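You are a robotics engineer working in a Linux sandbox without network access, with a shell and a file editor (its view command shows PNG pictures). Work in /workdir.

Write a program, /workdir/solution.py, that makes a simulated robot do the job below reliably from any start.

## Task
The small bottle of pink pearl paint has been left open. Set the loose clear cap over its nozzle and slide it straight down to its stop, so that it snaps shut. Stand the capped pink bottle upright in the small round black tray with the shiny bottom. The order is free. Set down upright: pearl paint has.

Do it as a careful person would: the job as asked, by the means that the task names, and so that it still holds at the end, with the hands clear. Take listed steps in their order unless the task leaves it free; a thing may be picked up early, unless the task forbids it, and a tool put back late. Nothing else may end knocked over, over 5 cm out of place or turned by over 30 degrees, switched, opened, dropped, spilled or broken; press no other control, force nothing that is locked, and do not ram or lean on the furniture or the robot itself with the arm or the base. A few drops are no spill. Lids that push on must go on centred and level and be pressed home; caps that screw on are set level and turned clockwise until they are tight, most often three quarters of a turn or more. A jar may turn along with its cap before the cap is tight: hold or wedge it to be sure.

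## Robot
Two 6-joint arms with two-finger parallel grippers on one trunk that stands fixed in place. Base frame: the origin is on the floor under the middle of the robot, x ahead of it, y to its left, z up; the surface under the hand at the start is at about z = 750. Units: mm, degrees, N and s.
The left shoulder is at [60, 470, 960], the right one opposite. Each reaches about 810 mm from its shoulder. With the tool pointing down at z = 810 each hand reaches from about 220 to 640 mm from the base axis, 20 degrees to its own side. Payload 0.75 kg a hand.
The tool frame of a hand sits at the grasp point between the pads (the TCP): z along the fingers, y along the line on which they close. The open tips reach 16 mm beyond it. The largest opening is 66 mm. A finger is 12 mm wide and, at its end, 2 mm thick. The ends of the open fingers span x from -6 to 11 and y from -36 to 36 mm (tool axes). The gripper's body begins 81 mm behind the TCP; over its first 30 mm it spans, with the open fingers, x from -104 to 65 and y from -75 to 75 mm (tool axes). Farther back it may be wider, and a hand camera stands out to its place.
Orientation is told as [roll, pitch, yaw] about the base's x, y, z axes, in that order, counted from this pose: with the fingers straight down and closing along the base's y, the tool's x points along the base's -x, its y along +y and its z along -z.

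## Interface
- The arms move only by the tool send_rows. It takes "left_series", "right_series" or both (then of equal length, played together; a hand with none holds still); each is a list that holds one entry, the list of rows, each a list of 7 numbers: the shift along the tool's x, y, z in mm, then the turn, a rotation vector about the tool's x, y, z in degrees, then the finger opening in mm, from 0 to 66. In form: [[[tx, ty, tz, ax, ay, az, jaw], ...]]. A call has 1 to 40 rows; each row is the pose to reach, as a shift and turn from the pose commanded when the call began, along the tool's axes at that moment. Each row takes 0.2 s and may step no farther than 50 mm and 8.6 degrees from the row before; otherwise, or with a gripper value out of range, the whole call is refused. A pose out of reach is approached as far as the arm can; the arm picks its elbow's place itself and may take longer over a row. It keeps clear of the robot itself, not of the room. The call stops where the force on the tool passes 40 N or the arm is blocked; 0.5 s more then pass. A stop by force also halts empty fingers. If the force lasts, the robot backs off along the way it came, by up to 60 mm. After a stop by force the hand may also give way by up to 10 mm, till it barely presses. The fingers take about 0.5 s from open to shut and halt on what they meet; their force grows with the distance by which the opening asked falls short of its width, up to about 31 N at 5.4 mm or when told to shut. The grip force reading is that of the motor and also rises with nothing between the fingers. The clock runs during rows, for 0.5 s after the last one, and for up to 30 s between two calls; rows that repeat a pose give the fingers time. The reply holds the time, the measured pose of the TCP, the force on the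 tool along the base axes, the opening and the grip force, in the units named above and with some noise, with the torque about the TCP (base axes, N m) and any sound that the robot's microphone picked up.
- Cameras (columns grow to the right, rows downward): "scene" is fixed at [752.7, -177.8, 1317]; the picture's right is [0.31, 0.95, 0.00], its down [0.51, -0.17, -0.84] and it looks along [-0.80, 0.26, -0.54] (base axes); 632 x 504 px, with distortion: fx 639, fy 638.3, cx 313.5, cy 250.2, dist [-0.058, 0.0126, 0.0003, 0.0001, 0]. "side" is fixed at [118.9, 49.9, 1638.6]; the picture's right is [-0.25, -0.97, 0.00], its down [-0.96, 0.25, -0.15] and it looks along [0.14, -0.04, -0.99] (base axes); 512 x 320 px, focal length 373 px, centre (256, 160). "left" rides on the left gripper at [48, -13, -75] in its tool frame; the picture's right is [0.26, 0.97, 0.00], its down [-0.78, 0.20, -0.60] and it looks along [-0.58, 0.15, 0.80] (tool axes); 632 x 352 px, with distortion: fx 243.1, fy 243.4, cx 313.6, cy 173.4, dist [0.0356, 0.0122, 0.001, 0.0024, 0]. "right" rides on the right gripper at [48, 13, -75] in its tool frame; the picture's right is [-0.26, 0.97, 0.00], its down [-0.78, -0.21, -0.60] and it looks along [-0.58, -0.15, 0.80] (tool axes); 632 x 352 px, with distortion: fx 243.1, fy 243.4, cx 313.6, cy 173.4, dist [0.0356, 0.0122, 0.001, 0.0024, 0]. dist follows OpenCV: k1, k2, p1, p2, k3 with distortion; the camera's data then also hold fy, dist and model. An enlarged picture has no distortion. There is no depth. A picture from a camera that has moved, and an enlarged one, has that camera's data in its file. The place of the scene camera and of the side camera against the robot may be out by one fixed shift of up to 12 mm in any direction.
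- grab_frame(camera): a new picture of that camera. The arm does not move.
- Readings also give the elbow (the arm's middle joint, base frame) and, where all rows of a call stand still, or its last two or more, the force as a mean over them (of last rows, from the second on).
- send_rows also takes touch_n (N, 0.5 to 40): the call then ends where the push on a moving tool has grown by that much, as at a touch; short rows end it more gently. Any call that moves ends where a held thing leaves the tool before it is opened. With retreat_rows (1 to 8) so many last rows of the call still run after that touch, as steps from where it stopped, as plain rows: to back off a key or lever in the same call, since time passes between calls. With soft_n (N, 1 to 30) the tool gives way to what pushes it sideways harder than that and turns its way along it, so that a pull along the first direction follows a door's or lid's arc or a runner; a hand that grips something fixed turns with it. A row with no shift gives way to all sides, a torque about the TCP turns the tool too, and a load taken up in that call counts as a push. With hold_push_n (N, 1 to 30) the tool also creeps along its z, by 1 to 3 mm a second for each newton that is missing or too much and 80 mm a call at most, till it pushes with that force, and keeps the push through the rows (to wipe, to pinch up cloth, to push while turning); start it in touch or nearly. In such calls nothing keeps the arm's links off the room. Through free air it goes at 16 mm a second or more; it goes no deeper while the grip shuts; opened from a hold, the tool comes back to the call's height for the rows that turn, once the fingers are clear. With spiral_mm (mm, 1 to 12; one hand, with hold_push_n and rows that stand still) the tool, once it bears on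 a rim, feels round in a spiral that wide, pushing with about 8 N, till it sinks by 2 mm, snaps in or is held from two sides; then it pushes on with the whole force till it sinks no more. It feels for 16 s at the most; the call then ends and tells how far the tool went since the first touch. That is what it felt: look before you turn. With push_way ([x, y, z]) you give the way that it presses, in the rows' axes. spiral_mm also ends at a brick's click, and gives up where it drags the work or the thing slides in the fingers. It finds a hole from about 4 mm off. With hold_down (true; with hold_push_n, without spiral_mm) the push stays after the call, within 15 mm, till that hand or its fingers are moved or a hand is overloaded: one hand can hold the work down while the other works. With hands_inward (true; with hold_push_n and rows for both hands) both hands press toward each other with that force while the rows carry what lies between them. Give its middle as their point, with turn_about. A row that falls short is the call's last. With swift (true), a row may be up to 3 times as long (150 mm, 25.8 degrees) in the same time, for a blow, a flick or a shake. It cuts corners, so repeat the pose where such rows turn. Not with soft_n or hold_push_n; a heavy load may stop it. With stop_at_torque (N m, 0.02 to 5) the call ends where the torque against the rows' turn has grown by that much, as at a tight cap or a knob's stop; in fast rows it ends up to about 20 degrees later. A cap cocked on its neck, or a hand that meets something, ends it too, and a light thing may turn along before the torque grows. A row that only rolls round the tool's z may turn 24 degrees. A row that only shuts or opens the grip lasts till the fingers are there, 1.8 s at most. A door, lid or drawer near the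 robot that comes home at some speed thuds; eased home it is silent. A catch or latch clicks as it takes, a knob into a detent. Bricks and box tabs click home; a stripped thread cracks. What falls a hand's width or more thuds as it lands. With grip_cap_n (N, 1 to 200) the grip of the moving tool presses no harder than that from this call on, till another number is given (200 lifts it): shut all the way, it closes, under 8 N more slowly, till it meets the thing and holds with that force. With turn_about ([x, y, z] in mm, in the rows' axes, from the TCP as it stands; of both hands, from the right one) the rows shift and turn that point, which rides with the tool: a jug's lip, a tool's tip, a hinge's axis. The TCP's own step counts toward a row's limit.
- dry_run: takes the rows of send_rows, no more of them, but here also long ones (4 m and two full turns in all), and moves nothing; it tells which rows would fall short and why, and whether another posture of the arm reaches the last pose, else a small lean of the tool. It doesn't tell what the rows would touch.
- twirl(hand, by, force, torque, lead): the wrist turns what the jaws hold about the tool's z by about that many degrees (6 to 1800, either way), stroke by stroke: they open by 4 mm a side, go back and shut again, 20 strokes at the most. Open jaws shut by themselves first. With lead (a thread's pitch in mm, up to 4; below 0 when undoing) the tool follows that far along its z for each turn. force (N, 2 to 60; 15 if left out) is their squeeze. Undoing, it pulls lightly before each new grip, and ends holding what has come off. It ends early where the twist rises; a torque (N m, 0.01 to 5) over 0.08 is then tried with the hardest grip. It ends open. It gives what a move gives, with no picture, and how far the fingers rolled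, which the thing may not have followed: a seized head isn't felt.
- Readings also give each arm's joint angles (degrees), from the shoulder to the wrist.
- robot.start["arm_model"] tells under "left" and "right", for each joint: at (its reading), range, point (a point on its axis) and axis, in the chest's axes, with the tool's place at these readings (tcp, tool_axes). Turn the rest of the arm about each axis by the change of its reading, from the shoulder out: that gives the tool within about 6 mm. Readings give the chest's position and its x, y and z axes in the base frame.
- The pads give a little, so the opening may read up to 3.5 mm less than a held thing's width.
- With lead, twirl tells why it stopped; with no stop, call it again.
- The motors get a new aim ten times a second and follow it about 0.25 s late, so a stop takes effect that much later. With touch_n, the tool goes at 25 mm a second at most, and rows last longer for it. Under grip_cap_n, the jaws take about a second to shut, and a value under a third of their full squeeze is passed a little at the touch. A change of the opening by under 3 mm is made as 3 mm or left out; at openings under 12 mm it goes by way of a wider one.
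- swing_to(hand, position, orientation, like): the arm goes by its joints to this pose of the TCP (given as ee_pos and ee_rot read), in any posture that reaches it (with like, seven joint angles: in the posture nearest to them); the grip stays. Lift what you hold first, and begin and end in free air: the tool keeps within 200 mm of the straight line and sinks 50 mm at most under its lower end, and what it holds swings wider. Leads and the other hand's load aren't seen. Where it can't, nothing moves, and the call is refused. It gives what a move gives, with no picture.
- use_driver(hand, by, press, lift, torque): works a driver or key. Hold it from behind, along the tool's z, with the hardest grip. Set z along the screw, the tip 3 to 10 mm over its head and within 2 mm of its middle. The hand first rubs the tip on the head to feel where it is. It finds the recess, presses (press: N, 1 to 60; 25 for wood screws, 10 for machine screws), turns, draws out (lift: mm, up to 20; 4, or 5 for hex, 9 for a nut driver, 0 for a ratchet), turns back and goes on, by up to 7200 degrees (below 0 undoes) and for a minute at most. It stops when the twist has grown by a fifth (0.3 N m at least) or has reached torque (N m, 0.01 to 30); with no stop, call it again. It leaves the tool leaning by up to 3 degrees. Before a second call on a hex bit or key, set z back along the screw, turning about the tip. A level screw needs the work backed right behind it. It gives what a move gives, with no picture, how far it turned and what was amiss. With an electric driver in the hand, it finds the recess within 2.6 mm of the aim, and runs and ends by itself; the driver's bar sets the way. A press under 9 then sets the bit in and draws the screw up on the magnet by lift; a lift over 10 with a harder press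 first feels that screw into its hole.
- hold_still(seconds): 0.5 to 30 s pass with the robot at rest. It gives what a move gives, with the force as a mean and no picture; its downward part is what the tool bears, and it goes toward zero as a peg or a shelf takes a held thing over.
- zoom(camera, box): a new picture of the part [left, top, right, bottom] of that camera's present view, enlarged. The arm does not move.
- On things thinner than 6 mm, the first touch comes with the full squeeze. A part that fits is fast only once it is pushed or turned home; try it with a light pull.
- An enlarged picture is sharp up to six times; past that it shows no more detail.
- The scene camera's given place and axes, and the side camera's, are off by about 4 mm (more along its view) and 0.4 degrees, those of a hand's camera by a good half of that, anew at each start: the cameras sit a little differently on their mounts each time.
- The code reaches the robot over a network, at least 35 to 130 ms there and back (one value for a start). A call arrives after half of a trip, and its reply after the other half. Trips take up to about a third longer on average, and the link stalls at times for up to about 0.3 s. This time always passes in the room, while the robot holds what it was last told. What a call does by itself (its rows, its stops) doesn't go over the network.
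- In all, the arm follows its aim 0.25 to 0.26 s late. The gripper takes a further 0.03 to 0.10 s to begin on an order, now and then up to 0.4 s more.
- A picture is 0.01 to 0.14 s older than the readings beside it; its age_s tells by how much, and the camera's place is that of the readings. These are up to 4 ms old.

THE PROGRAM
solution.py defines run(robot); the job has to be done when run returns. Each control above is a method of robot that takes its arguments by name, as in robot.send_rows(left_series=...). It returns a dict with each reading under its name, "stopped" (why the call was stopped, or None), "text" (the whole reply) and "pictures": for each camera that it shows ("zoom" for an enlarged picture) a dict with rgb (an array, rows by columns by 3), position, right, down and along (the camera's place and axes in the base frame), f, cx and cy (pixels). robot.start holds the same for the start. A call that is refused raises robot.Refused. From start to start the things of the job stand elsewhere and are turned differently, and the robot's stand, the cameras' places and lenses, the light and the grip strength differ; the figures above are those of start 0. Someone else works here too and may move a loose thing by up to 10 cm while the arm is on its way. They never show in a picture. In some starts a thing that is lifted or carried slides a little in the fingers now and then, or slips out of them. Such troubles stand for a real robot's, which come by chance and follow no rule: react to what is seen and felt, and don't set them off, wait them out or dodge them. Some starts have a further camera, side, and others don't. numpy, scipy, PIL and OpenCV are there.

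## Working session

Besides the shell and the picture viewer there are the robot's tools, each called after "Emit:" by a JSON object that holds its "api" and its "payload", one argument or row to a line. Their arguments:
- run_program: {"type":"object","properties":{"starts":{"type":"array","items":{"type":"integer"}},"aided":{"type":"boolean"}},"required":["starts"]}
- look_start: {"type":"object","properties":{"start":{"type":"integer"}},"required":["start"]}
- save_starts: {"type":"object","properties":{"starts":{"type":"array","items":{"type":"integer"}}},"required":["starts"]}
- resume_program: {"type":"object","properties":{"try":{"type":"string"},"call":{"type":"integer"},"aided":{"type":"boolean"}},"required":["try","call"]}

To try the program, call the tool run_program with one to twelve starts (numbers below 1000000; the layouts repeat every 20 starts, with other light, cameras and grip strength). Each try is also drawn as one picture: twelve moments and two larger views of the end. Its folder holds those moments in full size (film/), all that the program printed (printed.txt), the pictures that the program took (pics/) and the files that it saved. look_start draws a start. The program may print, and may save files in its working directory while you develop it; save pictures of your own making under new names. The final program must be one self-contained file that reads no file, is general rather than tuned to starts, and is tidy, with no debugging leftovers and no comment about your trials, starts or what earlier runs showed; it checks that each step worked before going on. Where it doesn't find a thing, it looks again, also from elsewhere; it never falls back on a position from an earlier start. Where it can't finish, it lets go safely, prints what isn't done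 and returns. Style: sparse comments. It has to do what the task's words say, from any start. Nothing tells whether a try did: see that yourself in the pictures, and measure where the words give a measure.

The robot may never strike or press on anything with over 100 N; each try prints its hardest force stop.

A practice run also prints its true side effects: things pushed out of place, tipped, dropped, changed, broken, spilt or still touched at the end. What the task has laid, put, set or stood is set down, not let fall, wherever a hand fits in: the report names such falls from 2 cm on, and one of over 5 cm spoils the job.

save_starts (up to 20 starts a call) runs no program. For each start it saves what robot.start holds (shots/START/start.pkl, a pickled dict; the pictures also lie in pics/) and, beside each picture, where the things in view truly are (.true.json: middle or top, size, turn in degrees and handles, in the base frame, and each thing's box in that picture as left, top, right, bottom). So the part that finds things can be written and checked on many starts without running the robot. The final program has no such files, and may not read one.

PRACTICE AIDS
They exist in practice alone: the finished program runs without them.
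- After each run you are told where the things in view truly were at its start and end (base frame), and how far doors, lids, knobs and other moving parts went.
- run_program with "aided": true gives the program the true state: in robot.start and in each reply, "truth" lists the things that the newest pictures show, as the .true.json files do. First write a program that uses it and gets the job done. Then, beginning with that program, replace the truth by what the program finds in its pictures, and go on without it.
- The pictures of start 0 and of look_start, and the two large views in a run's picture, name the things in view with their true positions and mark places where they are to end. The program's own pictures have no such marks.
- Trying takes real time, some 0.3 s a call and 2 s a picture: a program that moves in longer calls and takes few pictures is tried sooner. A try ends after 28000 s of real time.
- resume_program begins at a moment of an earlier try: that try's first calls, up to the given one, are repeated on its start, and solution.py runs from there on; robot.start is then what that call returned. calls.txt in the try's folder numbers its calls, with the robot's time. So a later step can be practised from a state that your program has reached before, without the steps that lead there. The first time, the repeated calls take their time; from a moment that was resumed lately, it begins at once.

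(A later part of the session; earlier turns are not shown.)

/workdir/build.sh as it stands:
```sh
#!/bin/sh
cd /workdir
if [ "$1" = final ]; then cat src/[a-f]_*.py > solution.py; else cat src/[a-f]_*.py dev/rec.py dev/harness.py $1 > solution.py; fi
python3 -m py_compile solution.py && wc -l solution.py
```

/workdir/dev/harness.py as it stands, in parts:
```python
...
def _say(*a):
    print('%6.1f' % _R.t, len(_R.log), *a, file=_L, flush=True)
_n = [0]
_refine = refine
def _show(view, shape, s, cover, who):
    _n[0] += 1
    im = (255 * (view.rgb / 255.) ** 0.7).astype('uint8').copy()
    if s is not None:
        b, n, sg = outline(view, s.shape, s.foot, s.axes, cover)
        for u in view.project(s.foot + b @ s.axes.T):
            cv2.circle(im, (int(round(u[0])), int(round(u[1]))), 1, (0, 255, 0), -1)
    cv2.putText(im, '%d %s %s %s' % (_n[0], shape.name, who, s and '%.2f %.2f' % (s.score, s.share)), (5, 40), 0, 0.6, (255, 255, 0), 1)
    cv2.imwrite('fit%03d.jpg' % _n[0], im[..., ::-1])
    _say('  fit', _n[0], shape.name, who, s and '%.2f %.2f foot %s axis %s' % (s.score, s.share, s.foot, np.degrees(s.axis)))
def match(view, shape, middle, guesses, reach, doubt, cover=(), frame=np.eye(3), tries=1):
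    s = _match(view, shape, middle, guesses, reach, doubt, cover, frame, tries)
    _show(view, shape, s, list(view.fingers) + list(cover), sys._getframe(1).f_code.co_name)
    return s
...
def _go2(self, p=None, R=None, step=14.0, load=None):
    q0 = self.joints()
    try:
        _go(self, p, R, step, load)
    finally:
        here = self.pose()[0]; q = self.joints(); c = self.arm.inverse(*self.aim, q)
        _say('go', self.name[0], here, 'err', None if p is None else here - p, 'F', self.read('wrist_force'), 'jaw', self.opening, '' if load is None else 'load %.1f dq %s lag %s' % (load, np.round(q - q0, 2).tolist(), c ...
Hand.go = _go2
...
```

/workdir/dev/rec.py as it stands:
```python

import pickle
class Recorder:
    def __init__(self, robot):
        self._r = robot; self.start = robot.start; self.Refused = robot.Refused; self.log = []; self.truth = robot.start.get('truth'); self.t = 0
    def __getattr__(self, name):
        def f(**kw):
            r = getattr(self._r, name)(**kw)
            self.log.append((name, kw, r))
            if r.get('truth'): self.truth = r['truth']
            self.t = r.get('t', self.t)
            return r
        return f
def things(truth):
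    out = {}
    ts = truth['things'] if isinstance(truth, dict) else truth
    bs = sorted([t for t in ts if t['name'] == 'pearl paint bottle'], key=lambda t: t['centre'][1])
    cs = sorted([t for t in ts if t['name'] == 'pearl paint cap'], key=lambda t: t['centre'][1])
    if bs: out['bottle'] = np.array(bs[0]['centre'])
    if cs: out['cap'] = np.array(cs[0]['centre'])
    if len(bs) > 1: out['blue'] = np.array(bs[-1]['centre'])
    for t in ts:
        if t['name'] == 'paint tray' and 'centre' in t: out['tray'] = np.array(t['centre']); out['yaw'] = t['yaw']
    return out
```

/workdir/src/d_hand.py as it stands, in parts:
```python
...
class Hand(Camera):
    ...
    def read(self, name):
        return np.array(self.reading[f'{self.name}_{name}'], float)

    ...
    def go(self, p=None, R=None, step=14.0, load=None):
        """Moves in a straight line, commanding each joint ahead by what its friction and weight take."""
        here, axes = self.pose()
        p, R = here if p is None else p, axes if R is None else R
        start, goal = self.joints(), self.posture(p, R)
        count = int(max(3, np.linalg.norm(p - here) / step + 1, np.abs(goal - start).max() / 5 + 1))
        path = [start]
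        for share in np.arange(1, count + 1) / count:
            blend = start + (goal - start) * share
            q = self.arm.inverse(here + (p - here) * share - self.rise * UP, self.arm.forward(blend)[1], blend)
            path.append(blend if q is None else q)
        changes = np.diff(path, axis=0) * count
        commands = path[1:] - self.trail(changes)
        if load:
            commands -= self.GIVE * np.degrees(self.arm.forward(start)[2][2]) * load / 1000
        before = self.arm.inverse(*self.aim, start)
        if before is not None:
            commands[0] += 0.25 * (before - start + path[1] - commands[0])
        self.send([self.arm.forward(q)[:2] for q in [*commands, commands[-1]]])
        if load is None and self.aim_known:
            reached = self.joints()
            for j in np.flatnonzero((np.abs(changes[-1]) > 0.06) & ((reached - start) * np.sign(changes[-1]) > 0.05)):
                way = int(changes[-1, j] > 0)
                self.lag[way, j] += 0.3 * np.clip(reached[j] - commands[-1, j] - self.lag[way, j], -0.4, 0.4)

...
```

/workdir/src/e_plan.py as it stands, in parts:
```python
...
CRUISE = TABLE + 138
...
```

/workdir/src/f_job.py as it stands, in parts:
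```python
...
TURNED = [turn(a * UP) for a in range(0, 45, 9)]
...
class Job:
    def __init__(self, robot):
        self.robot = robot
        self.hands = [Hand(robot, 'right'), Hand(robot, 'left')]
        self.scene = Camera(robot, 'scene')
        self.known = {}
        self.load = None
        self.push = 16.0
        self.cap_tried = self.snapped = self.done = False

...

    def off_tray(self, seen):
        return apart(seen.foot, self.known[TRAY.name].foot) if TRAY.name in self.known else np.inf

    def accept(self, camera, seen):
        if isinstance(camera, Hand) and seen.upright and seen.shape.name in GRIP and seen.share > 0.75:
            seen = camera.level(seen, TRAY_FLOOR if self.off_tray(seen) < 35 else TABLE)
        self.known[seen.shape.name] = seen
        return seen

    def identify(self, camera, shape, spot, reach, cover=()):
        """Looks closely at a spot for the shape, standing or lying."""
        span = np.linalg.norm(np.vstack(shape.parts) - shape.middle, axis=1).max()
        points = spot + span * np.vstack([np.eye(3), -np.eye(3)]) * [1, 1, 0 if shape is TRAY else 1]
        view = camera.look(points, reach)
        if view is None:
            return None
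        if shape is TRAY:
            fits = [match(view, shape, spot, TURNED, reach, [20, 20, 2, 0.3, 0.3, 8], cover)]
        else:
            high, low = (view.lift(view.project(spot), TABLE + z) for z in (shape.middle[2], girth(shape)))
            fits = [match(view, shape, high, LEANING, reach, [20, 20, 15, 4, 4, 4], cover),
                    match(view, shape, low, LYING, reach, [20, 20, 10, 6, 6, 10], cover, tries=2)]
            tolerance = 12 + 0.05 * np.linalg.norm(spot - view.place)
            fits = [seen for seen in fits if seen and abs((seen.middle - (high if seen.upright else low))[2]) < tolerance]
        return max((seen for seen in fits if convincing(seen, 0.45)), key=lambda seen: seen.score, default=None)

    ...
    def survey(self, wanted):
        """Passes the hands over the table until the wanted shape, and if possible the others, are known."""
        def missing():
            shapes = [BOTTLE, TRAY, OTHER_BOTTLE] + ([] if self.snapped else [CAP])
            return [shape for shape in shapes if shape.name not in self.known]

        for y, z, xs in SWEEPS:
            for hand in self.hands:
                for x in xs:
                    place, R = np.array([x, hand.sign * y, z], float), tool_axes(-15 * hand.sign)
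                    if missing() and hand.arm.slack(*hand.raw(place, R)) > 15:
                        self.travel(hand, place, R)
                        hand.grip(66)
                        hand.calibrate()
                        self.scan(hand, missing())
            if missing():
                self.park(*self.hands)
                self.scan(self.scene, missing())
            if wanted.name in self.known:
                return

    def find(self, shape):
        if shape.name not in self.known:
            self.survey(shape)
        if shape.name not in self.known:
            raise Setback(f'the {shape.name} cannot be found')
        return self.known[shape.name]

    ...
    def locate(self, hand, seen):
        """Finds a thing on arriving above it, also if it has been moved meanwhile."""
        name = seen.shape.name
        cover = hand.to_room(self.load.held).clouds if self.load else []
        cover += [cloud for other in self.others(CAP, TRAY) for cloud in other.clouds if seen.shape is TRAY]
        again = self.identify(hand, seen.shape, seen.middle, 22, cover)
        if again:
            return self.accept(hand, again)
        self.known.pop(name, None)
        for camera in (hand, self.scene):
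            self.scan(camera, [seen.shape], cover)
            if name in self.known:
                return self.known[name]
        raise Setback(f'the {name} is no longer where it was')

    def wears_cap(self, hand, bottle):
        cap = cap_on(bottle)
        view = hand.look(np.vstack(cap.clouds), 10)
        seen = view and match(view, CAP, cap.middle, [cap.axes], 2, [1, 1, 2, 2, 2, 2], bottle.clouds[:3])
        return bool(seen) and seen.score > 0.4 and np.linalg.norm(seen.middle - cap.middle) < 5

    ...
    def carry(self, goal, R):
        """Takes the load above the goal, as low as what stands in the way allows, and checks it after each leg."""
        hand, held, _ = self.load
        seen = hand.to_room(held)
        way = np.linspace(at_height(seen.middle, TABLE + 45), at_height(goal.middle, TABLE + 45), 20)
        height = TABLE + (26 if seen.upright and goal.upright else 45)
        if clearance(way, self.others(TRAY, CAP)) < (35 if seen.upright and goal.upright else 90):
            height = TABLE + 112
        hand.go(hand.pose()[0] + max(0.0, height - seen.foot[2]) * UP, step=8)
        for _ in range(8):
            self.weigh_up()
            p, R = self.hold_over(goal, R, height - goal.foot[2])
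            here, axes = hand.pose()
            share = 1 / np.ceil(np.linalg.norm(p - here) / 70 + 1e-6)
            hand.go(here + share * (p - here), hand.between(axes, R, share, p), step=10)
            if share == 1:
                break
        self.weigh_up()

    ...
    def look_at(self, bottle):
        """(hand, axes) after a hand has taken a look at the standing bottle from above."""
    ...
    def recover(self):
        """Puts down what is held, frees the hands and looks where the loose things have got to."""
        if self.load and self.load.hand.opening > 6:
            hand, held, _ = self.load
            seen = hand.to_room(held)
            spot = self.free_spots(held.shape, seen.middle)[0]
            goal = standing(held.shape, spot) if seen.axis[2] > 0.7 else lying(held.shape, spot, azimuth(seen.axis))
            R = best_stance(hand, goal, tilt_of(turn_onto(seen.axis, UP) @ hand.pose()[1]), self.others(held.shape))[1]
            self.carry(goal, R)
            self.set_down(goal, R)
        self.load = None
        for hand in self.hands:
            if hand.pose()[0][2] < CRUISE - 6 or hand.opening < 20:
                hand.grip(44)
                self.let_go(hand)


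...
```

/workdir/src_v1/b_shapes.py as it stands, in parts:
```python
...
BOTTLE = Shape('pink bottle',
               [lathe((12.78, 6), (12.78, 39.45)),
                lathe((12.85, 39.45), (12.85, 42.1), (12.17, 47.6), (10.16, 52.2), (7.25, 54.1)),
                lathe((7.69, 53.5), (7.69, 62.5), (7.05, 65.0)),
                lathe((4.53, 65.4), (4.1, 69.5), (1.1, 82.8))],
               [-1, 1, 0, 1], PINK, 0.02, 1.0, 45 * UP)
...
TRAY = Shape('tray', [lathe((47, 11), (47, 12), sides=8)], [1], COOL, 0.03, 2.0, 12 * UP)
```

View /workdir/pics/m.png

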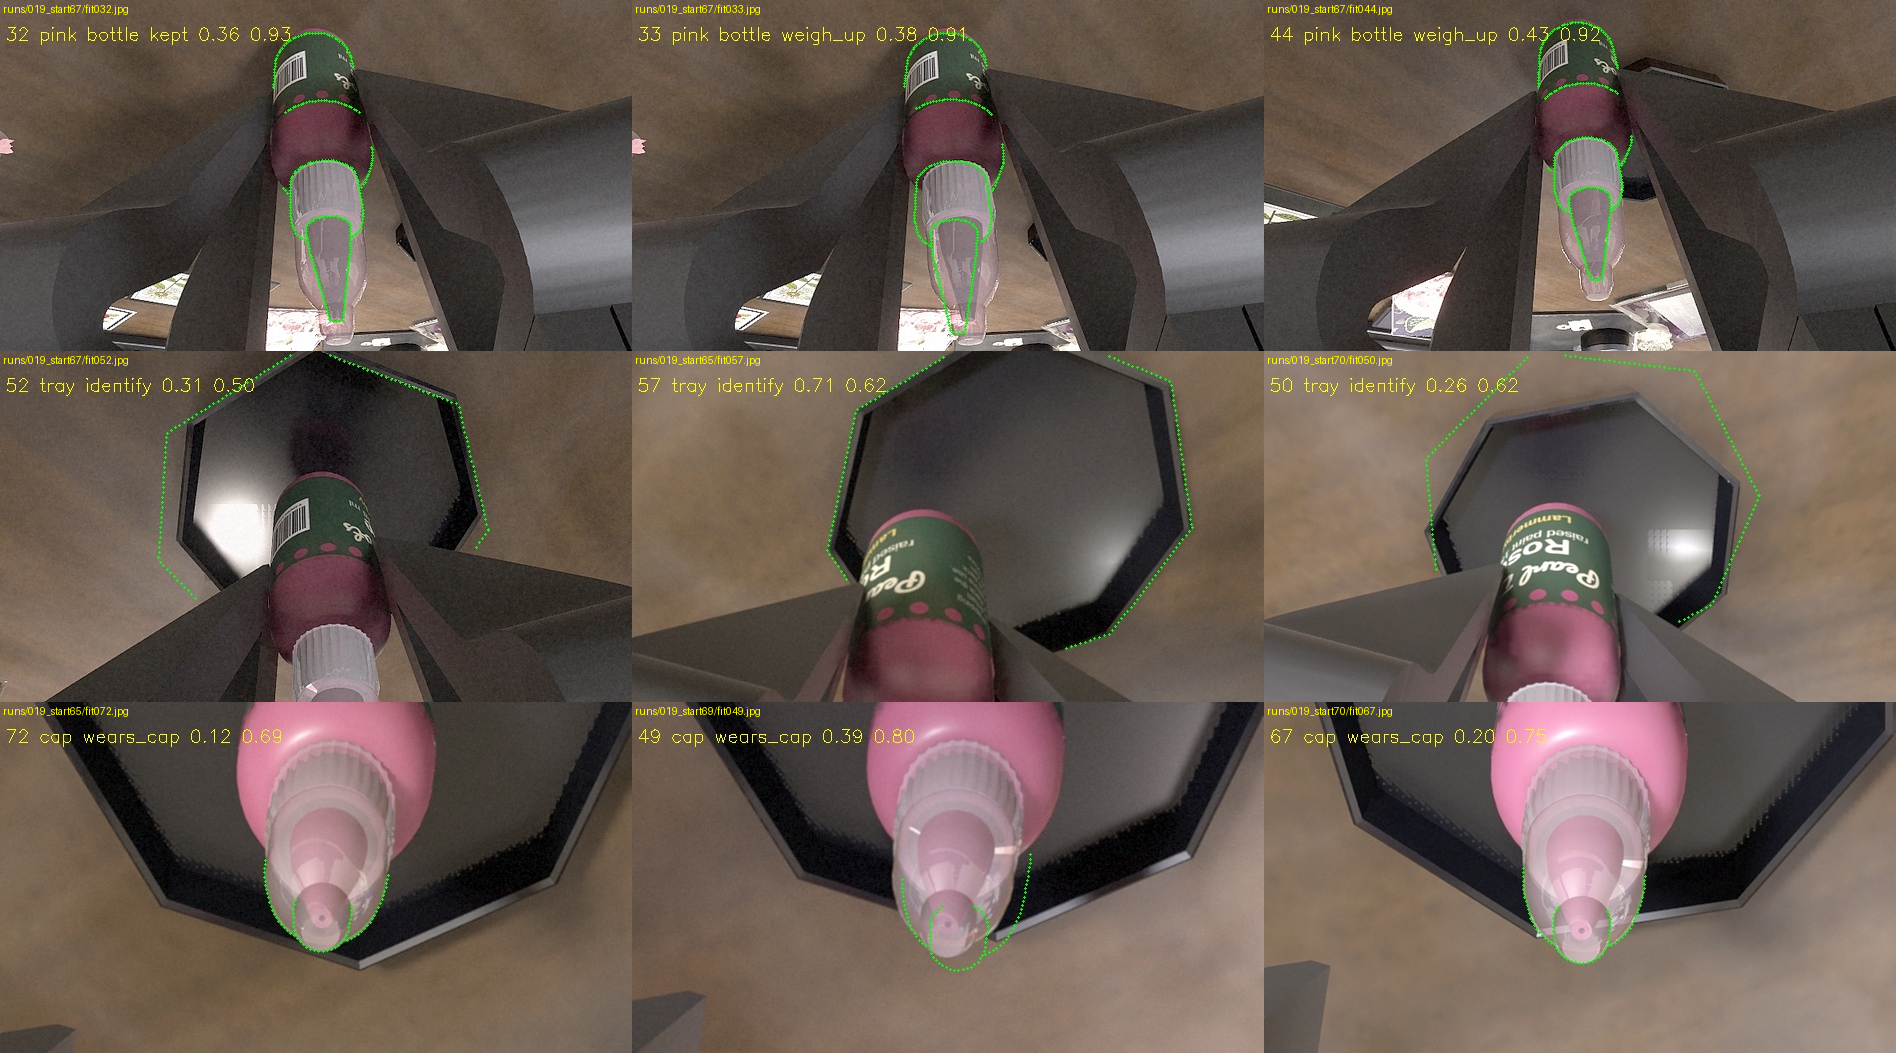

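```bash
cd /workdir && ls runs/019_start67/pics | head -8; ls runs/019_start67/pics | wc -l; python3 - <<'EOF'
p='/workdir/src/f_job.py'
s=open(p).read()
s=s.replace('''            fits = [match(view, shape, spot, TURNED, reach, [20, 20, 2, 0.3, 0.3, 8], cover)]
''','''            starts = [spot + reach * np.array([x, y, 0]) for x in (0, -0.6, 0.6) for y in (0, -0.6, 0.6)]
            fits = [match(view, shape, start, TURNED, reach / 2, [20, 20, 3, 0.3, 0.3, 8], cover) for start in starts]
''')
s=s.replace('''        self.known = {}
''','''        self.known, self.lost = {}, set()
''')
s=s.replace('''        self.known[seen.shape.name] = seen
        return seen
''','''        self.known[seen.shape.name] = seen
        self.lost.discard(seen.shape.name)
        return seen
''')
s=s.replace('''    def off_tray(self''','''    def knows(self, shape):
        return shape.name in self.known and shape.name not in self.lost

    def off_tray(self''')
s=s.replace("if shape.name not in self.known]","if not self.knows(shape)]")
s=s.replace("if wanted.name in self.known:","if self.knows(wanted):")
s=s.replace("if shape.name not in self.known:\n","if not self.knows(shape):\n")
s=s.replace('''        self.known.pop(name, None)
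        for camera''','''        self.lost.add(name)
        for camera''')
s=s.replace('''            if name in self.known:
                return''','''            if self.knows(seen.shape):
                return''')
s=s.replace("(26 if seen.upright and goal.upright else 45)","(30 if seen.upright and goal.upright else 45)")
s=s.replace("< CRUISE - 6 or hand.opening < 20","< CRUISE - 15 or hand.opening < 20")
open(p,'w').write(s)
p='/workdir/src/d_hand.py'
s=open(p).read()
s=s.replace("if load is None and self.aim_known:","if load is None and self.aim_known and np.linalg.norm(p - here) > 12:")
open(p,'w').write(s)
p='/workdir/dev/harness.py'
s=open(p).read()
s=s.replace("    _n[0] += 1\n    im =","    _n[0] += 1\n    _F.append(dict(n=_n[0], call=len(_R.log), who=who, name=shape.name, place=view.place, axes=view.axes, f=view.f, centre=view.centre, fingers=view.fingers, cover=cover, fit=s and (s.foot, s.axes, s.score, s.share)))\n    im =")
s=s.replace("_n = [0]","_n = [0]; _F = []")
s=s.replace("    _show(view, shape, s, list","    if shape is TRAY and (s is None or s.score < 0.45 or _F[-1]['name'] == 'tray' and _F[-1]['call'] == len(_R.log) and _F[-1]['fit'][2] > s.score - 0.02): return s\n    _show(view, shape, s, list")
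s=s.replace("    finally:\n        for name","    finally:\n        pickle.dump(_F, open('fits.pkl', 'wb'))\n        for name")
open(p,'w').write(s)
EOF
cat > dev/ex11.py <<'EOF'
_adv = Job.advance
def _advance(self):
    if not getattr(self, 'probed', False):
        self.probed = True
        st = self.look_at(self.find(BOTTLE))
        _say('OPEN wears', self.wears_cap(st[0], self.known[BOTTLE.name]))
    return _adv(self)
Job.advance = _advance
EOF
./build.sh dev/ex11.py
```

```text
000_left.json
000_left.png
000_right.json
000_right.png
000_scene.json
000_scene.png
000_side.json
000_side.png
148
1226 solution.py
```

Emit:
{"api": "run_program", "payload": {
  "starts": [72,73,74,75,76,77,78,79],
  "aided": true
}}

```text
start 72: the program ran to its end; ended at 166 s after 124 calls; force stops 0; side effects: none; picture: runs/020_start72/film.png
truly, at the start (base frame, mm): pearl paint bottle middle [372.0, 33.0, 791.0], turned -158.0 degrees; paint tray top [328.0, 129.0, 752.0], turned -179.0 degrees; pearl paint cap middle [470.0, -120.0, 760.0], turned -90.0 degrees; paint tray middle [328.0, 129.0, 756.0], turned -179.0 degrees; chiffon rosette middle [566.0, -220.0, 755.0]; pearl paint cap middle [510.0, 250.0, 826.0], turned -90.0 degrees; chiffon rosette middle [558.0, -281.0, 755.0]; pearl paint bottle middle [510.0, 250.0, 791.0], turned -90.0 degrees; sealed kraft envelope middle [709.0, -61.0, 750.0], turned -92.0 degrees; sunflower card middle [708.0, -49.0, 751.0], turned -92.0 degrees; old card front middle [655.0, -365.0, 750.0], turned -94.0 degrees; paper pad middle [614.0, 296.0, 752.0], turned -110.0 degrees; coloured pencil middle [728.0, -271.0, 753.0], turned -168.0 degrees; glitter glue cap middle [775.0, -255.0, 826.0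], turned -102.0 degrees; right trim rosette middle [733.0, 25.0, 762.0]; glitter glue bottle middle [775.0, -255.0, 791.0], turned -102.0 degrees
truly, at the end (base frame, mm): pearl paint bottle middle [329.0, 128.0, 793.0], turned -169.0 degrees; paint tray top [328.0, 129.0, 752.0], turned -179.0 degrees; pearl paint cap middle [510.0, 250.0, 826.0], turned -90.0 degrees; pearl paint cap middle [329.0, 128.0, 827.0], turned -75.0 degrees; pearl paint bottle middle [510.0, 250.0, 791.0], turned -90.0 degrees; paint tray middle [328.0, 129.0, 756.0], turned -179.0 degrees; chiffon rosette middle [558.0, -281.0, 755.0]; chiffon rosette middle [566.0, -220.0, 755.0]; chiffon ribbon middle [562.0, -548.0, 750.0], its own corners [[534.0, -436.0, 750.0], [534.0, -658.0, 751.0], [584.0, -661.0, 750.0], [584.0, -438.0, 750.0]], 100% lying open; paper pad middle [614.0, 296.0, 752.0], turned -110.0 degrees; punch lever middle [668.0, 475.0, 806.0], turned to -0.0 degrees (shut 0.0, open 20.0); card strip middle [605.0, 565.0, 750.0], turned -86.0 degrees; old card front middle [655.0, -365.0, 750.0], turned -94.0 degrees; card kit pack middle [662.0, 321.0, 756.0], turned -110.0 degrees; circle punch middle [635.0, 455.0, 775.0], turned -90.0 degrees
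truly, parts that move: punch lever turns from 0 (shut) to 20 (open) degrees: -0 at the start, -0 to -0 on the way, -0 at the end; front flap turns from 0 (shut) to 175 (open) degrees: -0 at the start, -0 to -0 on the way, -0 at the end

start 73: the program ran to its end; ended at 163 s after 120 calls; force stops 0; side effects: none; picture: runs/020_start73/film.png
truly, at the start (base frame, mm): pearl paint bottle middle [265.0, 7.0, 791.0], turned 105.0 degrees; paint tray top [317.0, 139.0, 752.0], turned 75.0 degrees; pearl paint cap middle [360.0, 300.0, 826.0], turned -90.0 degrees; pearl paint cap middle [320.0, -70.0, 760.0], turned -90.0 degrees; chiffon rosette middle [416.0, -170.0, 755.0]; chiffon rosette middle [408.0, -231.0, 755.0]; paint tray middle [317.0, 139.0, 756.0], turned 75.0 degrees; pearl paint bottle middle [360.0, 300.0, 791.0], turned -90.0 degrees; glitter glue cap middle [625.0, -205.0, 826.0], turned -102.0 degrees; old card front middle [505.0, -315.0, 750.0], turned -94.0 degrees; coloured pencil middle [578.0, -221.0, 753.0], turned -168.0 degrees; sealed kraft envelope middle [559.0, -11.0, 750.0], turned -92.0 degrees; sunflower card middle [558.0, 1.0, 751.0], turned -92.0 degrees; paper pad middle [464.0, 346.0, 752.0], turned -110.0 degrees; glitter glue bottle middle [625.0, -205.0, 791.0], turned -102.0 degrees; left trim rosette middle [561.0, 149.0, 760.0]
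truly, at the end (base frame, mm): pearl paint bottle middle [318.0, 138.0, 793.0], turned 118.0 degrees; paint tray top [317.0, 139.0, 752.0], turned 75.0 degrees; pearl paint cap middle [360.0, 300.0, 826.0], turned -90.0 degrees; pearl paint bottle middle [360.0, 300.0, 791.0], turned -90.0 degrees; chiffon ribbon middle [412.0, -498.0, 750.0], its own corners [[384.0, -386.0, 750.0], [384.0, -608.0, 751.0], [434.0, -611.0, 750.0], [434.0, -388.0, 750.0]], 100% lying open; paper pad middle [464.0, 346.0, 752.0], turned -110.0 degrees; pearl paint cap middle [318.0, 138.0, 827.0], turned -84.0 degrees; chiffon rosette middle [408.0, -231.0, 755.0]; card kit pack middle [512.0, 371.0, 756.0], turned -110.0 degrees; punch lever middle [518.0, 525.0, 806.0], turned to -0.0 degrees (shut 0.0, open 20.0); old card front middle [505.0, -315.0, 750.0], turned -94.0 degrees; punch ram middle [515.0, 525.0, 786.0], slid to -0.0 (shut 0.0, open 16.0); paint tray middle [317.0, 139.0, 756.0], turned 75.0 degrees; chiffon rosette middle [416.0, -170.0, 755.0]; circle punch middle [485.0, 505.0, 775.0], turned -90.0 degrees; crumpled paper scrap middle [469.0, -600.0, 761.0]
truly, parts that move: punch lever turns from 0 (shut) to 20 (open) degrees: -0 at the start, -0 to -0 on the way, -0 at the end; punch ram slides from 0 (shut) to 16 (open) mm: -0 at the start, -0 to -0 on the way, -0 at the end; front flap turns from 0 (shut) to 175 (open) degrees: -0 at the start, -0 to -0 on the way, -0 at the end

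start 74: the program ran to its end; ended at 178 s after 127 calls; force stops 0; side effects: none; picture: runs/020_start74/film.png
truly, at the start (base frame, mm): pearl paint bottle middle [260.0, -41.0, 791.0], turned -37.0 degrees; paint tray top [273.0, 85.0, 752.0], turned 63.0 degrees; paint tray middle [273.0, 85.0, 756.0], turned 63.0 degrees; pearl paint bottle middle [410.0, 300.0, 791.0], turned -90.0 degrees; pearl paint cap middle [370.0, -70.0, 760.0], turned -90.0 degrees; left trim rosette middle [611.0, 149.0, 760.0]; chiffon rosette middle [466.0, -170.0, 755.0]; middle trim rosette middle [621.0, 113.0, 761.0]; chiffon rosette middle [458.0, -231.0, 755.0]; paper pad middle [514.0, 346.0, 752.0], turned -110.0 degrees; right trim rosette middle [633.0, 75.0, 762.0]; sunflower card middle [608.0, 1.0, 751.0], turned -92.0 degrees; sealed kraft envelope middle [609.0, -11.0, 750.0], turned -92.0 degrees; front flap middle [672.0, 134.0, 760.0], turned to -0.0 degrees (shut 0.0, open 175.0); card kit pack middle [562.0, 371.0, 756.0], turned -110.0 degrees; chipboard tag middle [660.0, 276.0, 756.0], turned -90.0 degrees
truly, at the end (base frame, mm): pearl paint bottle middle [275.0, 84.0, 793.0], turned -29.0 degrees; paint tray top [273.0, 85.0, 752.0], turned 63.0 degrees; pearl paint bottle middle [410.0, 300.0, 791.0], turned -90.0 degrees; chiffon ribbon middle [462.0, -498.0, 750.0], its own corners [[434.0, -386.0, 750.0], [434.0, -608.0, 751.0], [484.0, -611.0, 750.0], [484.0, -388.0, 750.0]], 100% lying open; chiffon rosette middle [458.0, -231.0, 755.0]; paper pad middle [514.0, 346.0, 752.0], turned -110.0 degrees; pearl paint cap middle [275.0, 84.0, 827.0], turned -47.0 degrees; card kit pack middle [562.0, 371.0, 756.0],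 turned -110.0 degrees; chiffon rosette middle [466.0, -170.0, 755.0]; old card front middle [555.0, -315.0, 750.0], turned -94.0 degrees; punch lever middle [568.0, 525.0, 806.0], turned to -0.0 degrees (shut 0.0, open 20.0); punch ram middle [565.0, 525.0, 786.0], slid to -0.0 (shut 0.0, open 16.0); paint tray middle [273.0, 85.0, 756.0], turned 63.0 degrees; circle punch middle [535.0, 505.0, 775.0], turned -90.0 degrees; crumpled paper scrap middle [519.0, -600.0, 761.0]; card strip middle [505.0, 615.0, 750.0], turned -86.0 degrees
truly, parts that move: front flap turns from 0 (shut) to 175 (open) degrees: -0 at the start, -0 to -0 on the way, -0 at the end; punch lever turns from 0 (shut) to 20 (open) degrees: -0 at the start, -0 to -0 on the way, -0 at the end; punch ram slides from 0 (shut) to 16 (open) mm: -0 at the start, -0 to -0 on the way, -0 at the end

start 75: the program ran to its end; ended at 167 s after 128 calls; force stops 0; side effects: none; picture: runs/020_start75/film.png
truly, at the start (base frame, mm): pearl paint bottle middle [380.0, -35.0, 791.0], turned 88.0 degrees; paint tray top [324.0, 185.0, 752.0], turned -10.0 degrees; paint tray middle [324.0, 185.0, 756.0], turned -10.0 degrees; pearl paint bottle middle [460.0, 300.0, 791.0], turned -90.0 degrees; pearl paint cap middle [420.0, -70.0, 760.0], turned -90.0 degrees; chiffon rosette middle [516.0, -170.0, 755.0]; chiffon rosette middle [508.0, -231.0, 755.0]; paper pad middle [564.0, 346.0, 752.0], turned -110.0 degrees; left trim rosette middle [661.0, 149.0, 760.0]; middle trim rosette middle [671.0, 113.0, 761.0]; right trim rosette middle [683.0, 75.0, 762.0]
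truly, at the end (base frame, mm): pearl paint bottle middle [324.0, 183.0, 793.0], turned 97.0 degrees; paint tray top [324.0, 185.0, 752.0], turned -9.0 degrees; pearl paint cap middle [324.0, 183.0, 827.0], turned 176.0 degrees; pearl paint bottle middle [460.0, 300.0, 791.0], turned -90.0 degrees; paint tray middle [324.0, 185.0, 756.0], turned -9.0 degrees; chiffon ribbon middle [512.0, -498.0, 750.0], its own corners [[484.0, -386.0, 750.0], [484.0, -608.0, 751.0], [534.0, -611.0, 750.0], [534.0, -388.0, 750.0]], 100% lying open; chiffon rosette middle [508.0, -231.0, 755.0]; paper pad middle [564.0, 346.0, 752.0], turned -110.0 degrees; chiffon rosette middle [516.0, -170.0, 755.0]; card kit pack middle [612.0, 371.0, 756.0], turned -110.0 degrees; punch lever middle [618.0, 525.0, 806.0], turned to -0.0 degrees (shut 0.0, open 20.0); old card front middle [605.0, -315.0, 750.0], turned -94.0 degrees; punch ram middle [615.0, 525.0, 786.0], slid to -0.0 (shut 0.0, open 16.0); circle punch middle [585.0, 505.0, 775.0], turned -90.0 degrees; crumpled paper scrap middle [569.0, -600.0, 761.0]; card strip middle [555.0, 615.0, 750.0], turned -86.0 degrees
truly, parts that move: punch lever turns from 0 (shut) to 20 (open) degrees: -0 at the start, -0 to -0 on the way, -0 at the end; punch ram slides from 0 (shut) to 16 (open) mm: -0 at the start, -0 to -0 on the way, -0 at the end; front flap turns from 0 (shut) to 175 (open) degrees: -0 at the start, -0 to -0 on the way, -0 at the end

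start 76: the program ran to its end; ended at 178 s after 137 calls; force stops 0; side effects: none; picture: runs/020_start76/film.png
truly, at the start (base frame, mm): pearl paint bottle middle [327.0, -37.0, 791.0], turned -130.0 degrees; paint tray top [443.0, 97.0, 752.0], turned -137.0 degrees; pearl paint cap middle [460.0, 250.0, 826.0], turned -90.0 degrees; paint tray middle [443.0, 97.0, 756.0], turned -137.0 degrees; pearl paint cap middle [420.0, -120.0, 760.0], turned -90.0 degrees; pearl paint bottle middle [460.0, 250.0, 791.0], turned -90.0 degrees; chiffon rosette middle [516.0, -220.0, 755.0]; chiffon rosette middle [508.0, -281.0, 755.0]; paper pad middle [564.0, 296.0, 752.0], turned -110.0 degrees; old card front middle [605.0, -365.0, 750.0], turned -94.0 degrees; left trim rosette middle [661.0, 99.0, 760.0]; glitter glue cap middle [725.0, -255.0, 826.0], turned -102.0 degrees; card kit pack middle [612.0, 321.0, 756.0], turned -110.0 degrees; coloured pencil middle [678.0, -271.0, 753.0], turned -168.0 degrees; middle trim rosette middle [671.0, 63.0, 761.0]; sealed kraft envelope middle [659.0, -61.0, 750.0], turned -92.0 degrees
truly, at the end (base frame, mm): pearl paint bottle middle [444.0, 95.0, 793.0], turned -112.0 degrees; paint tray top [443.0, 97.0, 752.0], turned -137.0 degrees; pearl paint cap middle [460.0, 250.0, 826.0], turned -90.0 degrees; pearl paint bottle middle [460.0, 250.0, 791.0], turned -90.0 degrees; chiffon rosette middle [508.0, -281.0, 755.0]; pearl paint cap middle [444.0, 95.0, 827.0], turned -54.0 degrees; chiffon rosette middle [516.0, -220.0, 755.0]; paper pad middle [564.0, 296.0, 752.0], turned -110.0 degrees; chiffon ribbon middle [512.0, -548.0, 750.0], its own corners [[484.0, -436.0, 750.0], [484.0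, -658.0, 751.0], [534.0, -661.0, 750.0], [534.0, -438.0, 750.0]], 100% lying open; punch lever middle [618.0, 475.0, 806.0], turned to -0.0 degrees (shut 0.0, open 20.0); old card front middle [605.0, -365.0, 750.0], turned -94.0 degrees; card kit pack middle [612.0, 321.0, 756.0], turned -110.0 degrees; circle punch middle [585.0, 455.0, 775.0], turned -90.0 degrees; paint tray middle [443.0, 97.0, 756.0], turned -137.0 degrees; card strip middle [555.0, 565.0, 750.0], turned -86.0 degrees; crumpled paper scrap middle [569.0, -650.0, 761.0]
truly, parts that move: punch lever turns from 0 (shut) to 20 (open) degrees: -0 at the start, -0 to -0 on the way, -0 at the end; front flap turns from 0 (shut) to 175 (open) degrees: -0 at the start, -0 to -0 on the way, -0 at the end

start 77: the program ran to its end; ended at 169 s after 137 calls; force stops 0; side effects: none; picture: runs/020_start77/film.png
truly, at the start (base frame, mm): pearl paint bottle middle [341.0, -43.0, 791.0], turned -167.0 degrees; paint tray top [314.0, 105.0, 752.0], turned 125.0 degrees; paint tray middle [314.0, 105.0, 756.0], turned 125.0 degrees; pearl paint cap middle [410.0, 250.0, 826.0], turned -90.0 degrees; pearl paint cap middle [370.0, -120.0, 760.0], turned -90.0 degrees; pearl paint bottle middle [410.0, 250.0, 791.0], turned -90.0 degrees; chiffon rosette middle [466.0, -220.0, 755.0]; chiffon rosette middle [458.0, -281.0, 755.0]; paper pad middle [514.0, 296.0, 752.0], turned -110.0 degrees; old card front middle [555.0, -365.0, 750.0], turned -94.0 degrees; glitter glue cap middle [675.0, -255.0, 826.0], turned -102.0 degrees; sealed kraft envelope middle [609.0, -61.0, 750.0], turned -92.0 degrees; sunflower card middle [608.0, -49.0, 751.0], turned -92.0 degrees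; left trim rosette middle [611.0, 99.0, 760.0]
truly, at the end (base frame, mm): pearl paint bottle middle [315.0, 104.0, 793.0], turned -156.0 degrees; paint tray top [314.0, 105.0, 752.0], turned 125.0 degrees; pearl paint cap middle [410.0, 250.0, 826.0], turned -90.0 degrees; pearl paint bottle middle [410.0, 250.0, 791.0], turned -90.0 degrees; chiffon rosette middle [458.0, -281.0, 755.0]; pearl paint cap middle [315.0, 104.0, 827.0], turned -86.0 degrees; paper pad middle [514.0, 296.0, 752.0], turned -110.0 degrees; chiffon rosette middle [466.0, -220.0, 755.0]; punch lever middle [568.0, 475.0, 806.0], turned to -0.0 degrees (shut 0.0, open 20.0); chiffon ribbon middle [462.0, -548.0, 750.0], its own corners [[434.0, -436.0, 750.0], [434.0, -658.0, 751.0], [484.0, -661.0, 750.0], [484.0, -438.0, 750.0]], 100% lying open; punch ram middle [565.0, 475.0, 786.0], slid to -0.0 (shut 0.0, open 16.0); old card front middle [555.0, -365.0, 750.0], turned -94.0 degrees; card kit pack middle [562.0, 321.0, 756.0], turned -110.0 degrees; circle punch middle [535.0, 455.0, 775.0], turned -90.0 degrees; card strip middle [505.0, 565.0, 750.0], turned -86.0 degrees; paint tray middle [314.0, 105.0, 756.0], turned 125.0 degrees
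truly, parts that move: punch lever turns from 0 (shut) to 20 (open) degrees: -0 at the start, -0 to -0 on the way, -0 at the end; punch ram slides from 0 (shut) to 16 (open) mm: -0 at the start, -0 to -0 on the way, -0 at the end; front flap turns from 0 (shut) to 175 (open) degrees: -0 at the start, -0 to -0 on the way, -0 at the end

start 78: the program ran to its end; ended at 195 s after 151 calls; force stops 0; side effects: none; picture: runs/020_start78/film.png
truly, at the start (base frame, mm): pearl paint bottle middle [375.0, -101.0, 791.0], turned 126.0 degrees; paint tray top [353.0, 93.0, 752.0], turned 69.0 degrees; pearl paint cap middle [410.0, 200.0, 826.0], turned -90.0 degrees; paint tray middle [353.0, 93.0, 756.0], turned 69.0 degrees; pearl paint cap middle [370.0, -170.0, 760.0], turned -90.0 degrees; pearl paint bottle middle [410.0, 200.0, 791.0], turned -90.0 degrees; chiffon rosette middle [466.0, -270.0, 755.0]; chiffon rosette middle [458.0, -331.0, 755.0]; paper pad middle [514.0, 246.0, 752.0], turned -110.0 degrees; left trim rosette middle [611.0, 49.0, 760.0]; middle trim rosette middle [621.0, 13.0, 761.0]; sealed kraft envelope middle [609.0, -111.0, 750.0], turned -92.0 degrees; sunflower card middle [608.0, -99.0, 751.0], turned -92.0 degrees; glitter glue cap middle [675.0, -305.0, 826.0], turned -102.0 degrees; card kit pack middle [562.0, 271.0, 756.0], turned -110.0 degrees; right trim rosette middle [633.0, -25.0, 762.0]
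truly, at the end (base frame, mm): pearl paint bottle middle [353.0, 91.0, 793.0], turned 135.0 degrees; paint tray top [353.0, 93.0, 752.0], turned 69.0 degrees; pearl paint cap middle [410.0, 200.0, 826.0], turned -90.0 degrees; chiffon rosette middle [458.0, -331.0, 755.0]; pearl paint bottle middle [410.0, 200.0, 791.0], turned -90.0 degrees; chiffon rosette middle [466.0, -270.0, 755.0]; punch lever middle [568.0, 425.0, 806.0], turned to -0.0 degrees (shut 0.0, open 20.0); pearl paint cap middle [353.0, 91.0, 827.0], turned -94.0 degrees; card strip middle [505.0, 515.0, 750.0], turned -86.0 degrees; paper pad middle [514.0, 246.0, 752.0], turned -110.0 degrees; circle punch middle [535.0, 405.0, 775.0], turned -90.0 degrees; old card front middle [555.0, -415.0, 750.0], turned -94.0 degrees; card kit pack middle [562.0, 271.0, 756.0], turned -110.0 degrees; chiffon ribbon middle [462.0, -598.0, 750.0], its own corners [[434.0, -486.0, 750.0], [434.0, -708.0, 751.0], [484.0, -711.0, 750.0], [484.0, -488.0, 750.0]], 100% lying open; paint tray middle [353.0, 93.0, 756.0], turned 69.0 degrees; coloured pencil middle [628.0, -321.0, 753.0], turned -168.0 degrees
truly, parts that move: punch lever turns from 0 (shut) to 20 (open) degrees: -0 at the start, -0 to -0 on the way, -0 at the end; front flap turns from 0 (shut) to 175 (open) degrees: -0 at the start, -0 to -0 on the way, -0 at the end; punch ram slides from 0 (shut) to 16 (open) mm: -0 at the start, -0 to -0 on the way, -0 at the end

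start 79: the program ran to its end; ended at 134 s after 111 calls; force stops 0; side effects: none; picture: runs/020_start79/film.png
truly, at the start (base frame, mm): pearl paint bottle middle [374.0, -112.0, 791.0], turned 122.0 degrees; paint tray top [336.0, 69.0, 752.0], turned 15.0 degrees; paint tray middle [336.0, 69.0, 756.0], turned 15.0 degrees; pearl paint cap middle [410.0, 200.0, 826.0], turned -90.0 degrees; pearl paint bottle middle [410.0, 200.0, 791.0], turned -90.0 degrees; pearl paint cap middle [370.0, -170.0, 760.0], turned -90.0 degrees; left trim rosette middle [611.0, 49.0, 760.0]; middle trim rosette middle [621.0, 13.0, 761.0]; paper pad middle [514.0, 246.0, 752.0], turned -110.0 degrees; right trim rosette middle [633.0, -25.0, 762.0]; sunflower card middle [608.0, -99.0, 751.0], turned -92.0 degrees; chiffon rosette middle [466.0, -270.0, 755.0]; sealed kraft envelope middle [609.0, -111.0, 750.0], turned -92.0 degrees; chiffon rosette middle [458.0, -331.0, 755.0]; front flap middle [672.0, 34.0, 760.0], turned to -0.0 degrees (shut 0.0, open 175.0); card kit pack middle [562.0, 271.0, 756.0], turned -110.0 degrees
truly, at the end (base frame, mm): pearl paint bottle middle [336.0, 70.0, 793.0], turned 137.0 degrees; paint tray top [336.0, 69.0, 752.0], turned 15.0 degrees; pearl paint cap middle [410.0, 200.0, 826.0], turned -90.0 degrees; chiffon rosette middle [458.0, -331.0, 755.0]; pearl paint bottle middle [410.0, 200.0, 791.0], turned -90.0 degrees; chiffon rosette middle [466.0, -270.0, 755.0]; punch lever middle [568.0, 425.0, 806.0], turned to -0.0 degrees (shut 0.0, open 20.0); card strip middle [505.0, 515.0, 750.0], turned -86.0 degrees; paper pad middle [514.0, 246.0, 752.0], turned -110.0 degrees; circle punch middle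 [535.0, 405.0, 775.0], turned -90.0 degrees; old card front middle [555.0, -415.0, 750.0], turned -94.0 degrees; pearl paint cap middle [336.0, 70.0, 827.0], turned -117.0 degrees; chiffon ribbon middle [462.0, -598.0, 750.0], its own corners [[434.0, -486.0, 750.0], [434.0, -708.0, 751.0], [484.0, -711.0, 750.0], [484.0, -488.0, 750.0]], 100% lying open; card kit pack middle [562.0, 271.0, 756.0], turned -110.0 degrees; paint tray middle [336.0, 69.0, 756.0], turned 15.0 degrees; coloured pencil middle [628.0, -321.0, 753.0], turned -168.0 degrees
truly, parts that move: front flap turns from 0 (shut) to 175 (open) degrees: -0 at the start, -0 to -0 on the way, -0 at the end; punch lever turns from 0 (shut) to 20 (open) degrees: -0 at the start, -0 to -0 on the way, -0 at the end; punch ram slides from 0 (shut) to 16 (open) mm: -0 at the start, -0 to -0 on the way, -0 at the end
```

```bash
cd /workdir && ls && wc -l src/*.py dev/*.py && cat build.sh && cat src/a_head.py src/b_shapes.py
```

```text
__pycache__
build.sh
dev
pics
runs
shots
solution.py
src
src_v1
start0
tools_summary.py
    58 src/a_head.py
    54 src/b_shapes.py
   218 src/c_vision.py
   265 src/d_hand.py
   113 src/e_plan.py
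   425 src/f_job.py
    12 dev/an2.py
    37 dev/an3.py
    19 dev/an4.py
    17 dev/an5.py
   179 dev/base.py
    32 dev/ex1.py
    23 dev/ex10.py
     8 dev/ex11.py
    20 dev/ex2.py
    25 dev/ex3.py
    27 dev/ex4.py
    29 dev/ex5.py
    36 dev/ex6.py
    10 dev/ex7.py
    39 dev/ex8.py
    24 dev/ex9.py
    17 dev/feas.py
    15 dev/geo.py
    61 dev/harness.py
    12 dev/l1.py
    19 dev/l2.py
    41 dev/l3.py
    11 dev/l4.py
    17 dev/l5.py
    13 dev/l6.py
    10 dev/l7.py
    88 dev/learn.py
    19 dev/montage.py
    32 dev/ortho.py
    18 dev/plot.py
    24 dev/rec.py
    51 dev/reg.py
    13 dev/t1.py
    19 dev/t2.py
    13 dev/t3.py
    14 dev/t4.py
  2177 total
#!/bin/sh
cd /workdir
if [ "$1" = final ]; then cat src/[a-f]_*.py > solution.py; else cat src/[a-f]_*.py dev/rec.py dev/harness.py $1 > solution.py; fi
python3 -m py_compile solution.py && wc -l solution.py
"""Cap the pink pearl paint bottle and stand it in the black tray."""
import copy
from collections import namedtuple

import cv2
import numpy as np
from scipy.spatial.transform import Rotation

TABLE = 750.0
PLATE_EDGE, PLATE_TOP = 200.0, 790.0  # the plate that the arms stand on
UP = np.array([0.0, 0.0, 1.0])
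DOWN = np.diag([-1.0, 1.0, -1.0])


def turn(vector):
    return cv2.Rodrigues(np.radians(np.asarray(vector, float)))[0]


def turn_vector(R):
    return Rotation.from_matrix(R).as_rotvec(degrees=True)


def unit(v):
    return v / (np.linalg.norm(v) + 1e-12)


def angle_between(a, b):
    return np.degrees(np.arctan2(np.linalg.norm(np.cross(a, b)), a @ b))


def turn_onto(a, b):
    return turn(unit(np.cross(a, b)) * angle_between(a, b))


def heading(yaw):
    return turn(yaw * UP)[:, 0]


def azimuth(v):
    return np.degrees(np.arctan2(v[1], v[0]))


def apart(a, b):
    return np.linalg.norm((a - b)[:2])


def at_height(p, z):
    return np.array([p[0], p[1], z])


def tool_axes(yaw, tilt=0.0):
    """Fingers down, leaning by tilt so that they point along yaw."""
    return turn(yaw * UP) @ turn([0, -tilt, 0]) @ DOWN


def tilt_of(R):
    return np.degrees(np.arctan2(-R[2, 0], -R[2, 2]))


# ---------------------------------------------------------------- shapes

# Pictures are read as pinkness, blueness and brightness of the logarithmic colours.
CHANNELS = np.float32([[0.5, -1, 0.5], [-0.5, 0, 0.5], [1 / 3, 1 / 3, 1 / 3]])
PINK, COOL, BRIGHT = range(3)
EDGE_WEIGHTS = np.float32([2.0, 2.0, 1.0])

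# A shape is a set of convex parts; a sign tells whether a part has more of the colour than its surroundings.
Shape = namedtuple('Shape', 'name parts signs channel contrast grain middle')


class Sighting(namedtuple('Sighting', 'shape foot axes score share', defaults=(1.0, 1.0))):
    @property
    def axis(self):
        return self.axes[:, 2]

    @property
    def middle(self):
        return self.foot + self.axes @ self.shape.middle

    @property
    def upright(self):
        return angle_between(self.axis, UP) < 12

    @property
    def clouds(self):
        return [self.foot + part @ self.axes.T for part in self.shape.parts]


def lathe(*profile, sides=40):
    a = np.linspace(0, 2 * np.pi, sides, endpoint=False)
    return np.vstack([np.c_[r * np.cos(a), r * np.sin(a), np.full(sides, z)] for r, z in profile])


def fingers(opening):
    finger = np.array([[x, y + opening / 2, z] for xs, ys, z in (((-2, 8), (0, 1.85), 16), ((-24.3, 20.1), (6.4, 29.8), -45))
                       for x in xs for y in ys])
    return Shape('fingers', [finger, finger * [1, -1, 1]], [1, 1], COOL, 0.01, 1.0, np.array([3.0, 0, 10]))


SEAT = 65.2
BOTTLE = Shape('pink bottle',
               [lathe((12.78, 6), (12.78, 39.45)),
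                lathe((12.85, 39.45), (12.85, 42.1), (12.17, 47.6), (10.16, 52.2), (7.25, 54.1)),
                lathe((7.69, 53.5), (7.69, 62.5), (7.05, 65.0)),
                lathe((4.53, 65.4), (4.1, 69.5), (1.1, 82.8))],
               [-1, 1, 0, 1], PINK, 0.02, 1.0, 45 * UP)
OTHER_BOTTLE = BOTTLE._replace(name='blue bottle')
CAP = Shape('cap',
            [lathe((7.4, 0), (6.92, 7.6), (6.2, 11.3), (3.84, 15.3)), lathe((3.14, 15.3), (2.93, 18.9), (1.92, 20.6))],
            [1, 0], PINK, 0.004, 0.5, 9 * UP)
TRAY = Shape('tray', [lathe((47, 11), (47, 12), sides=8)], [1], COOL, 0.03, 2.0, 12 * UP)
```

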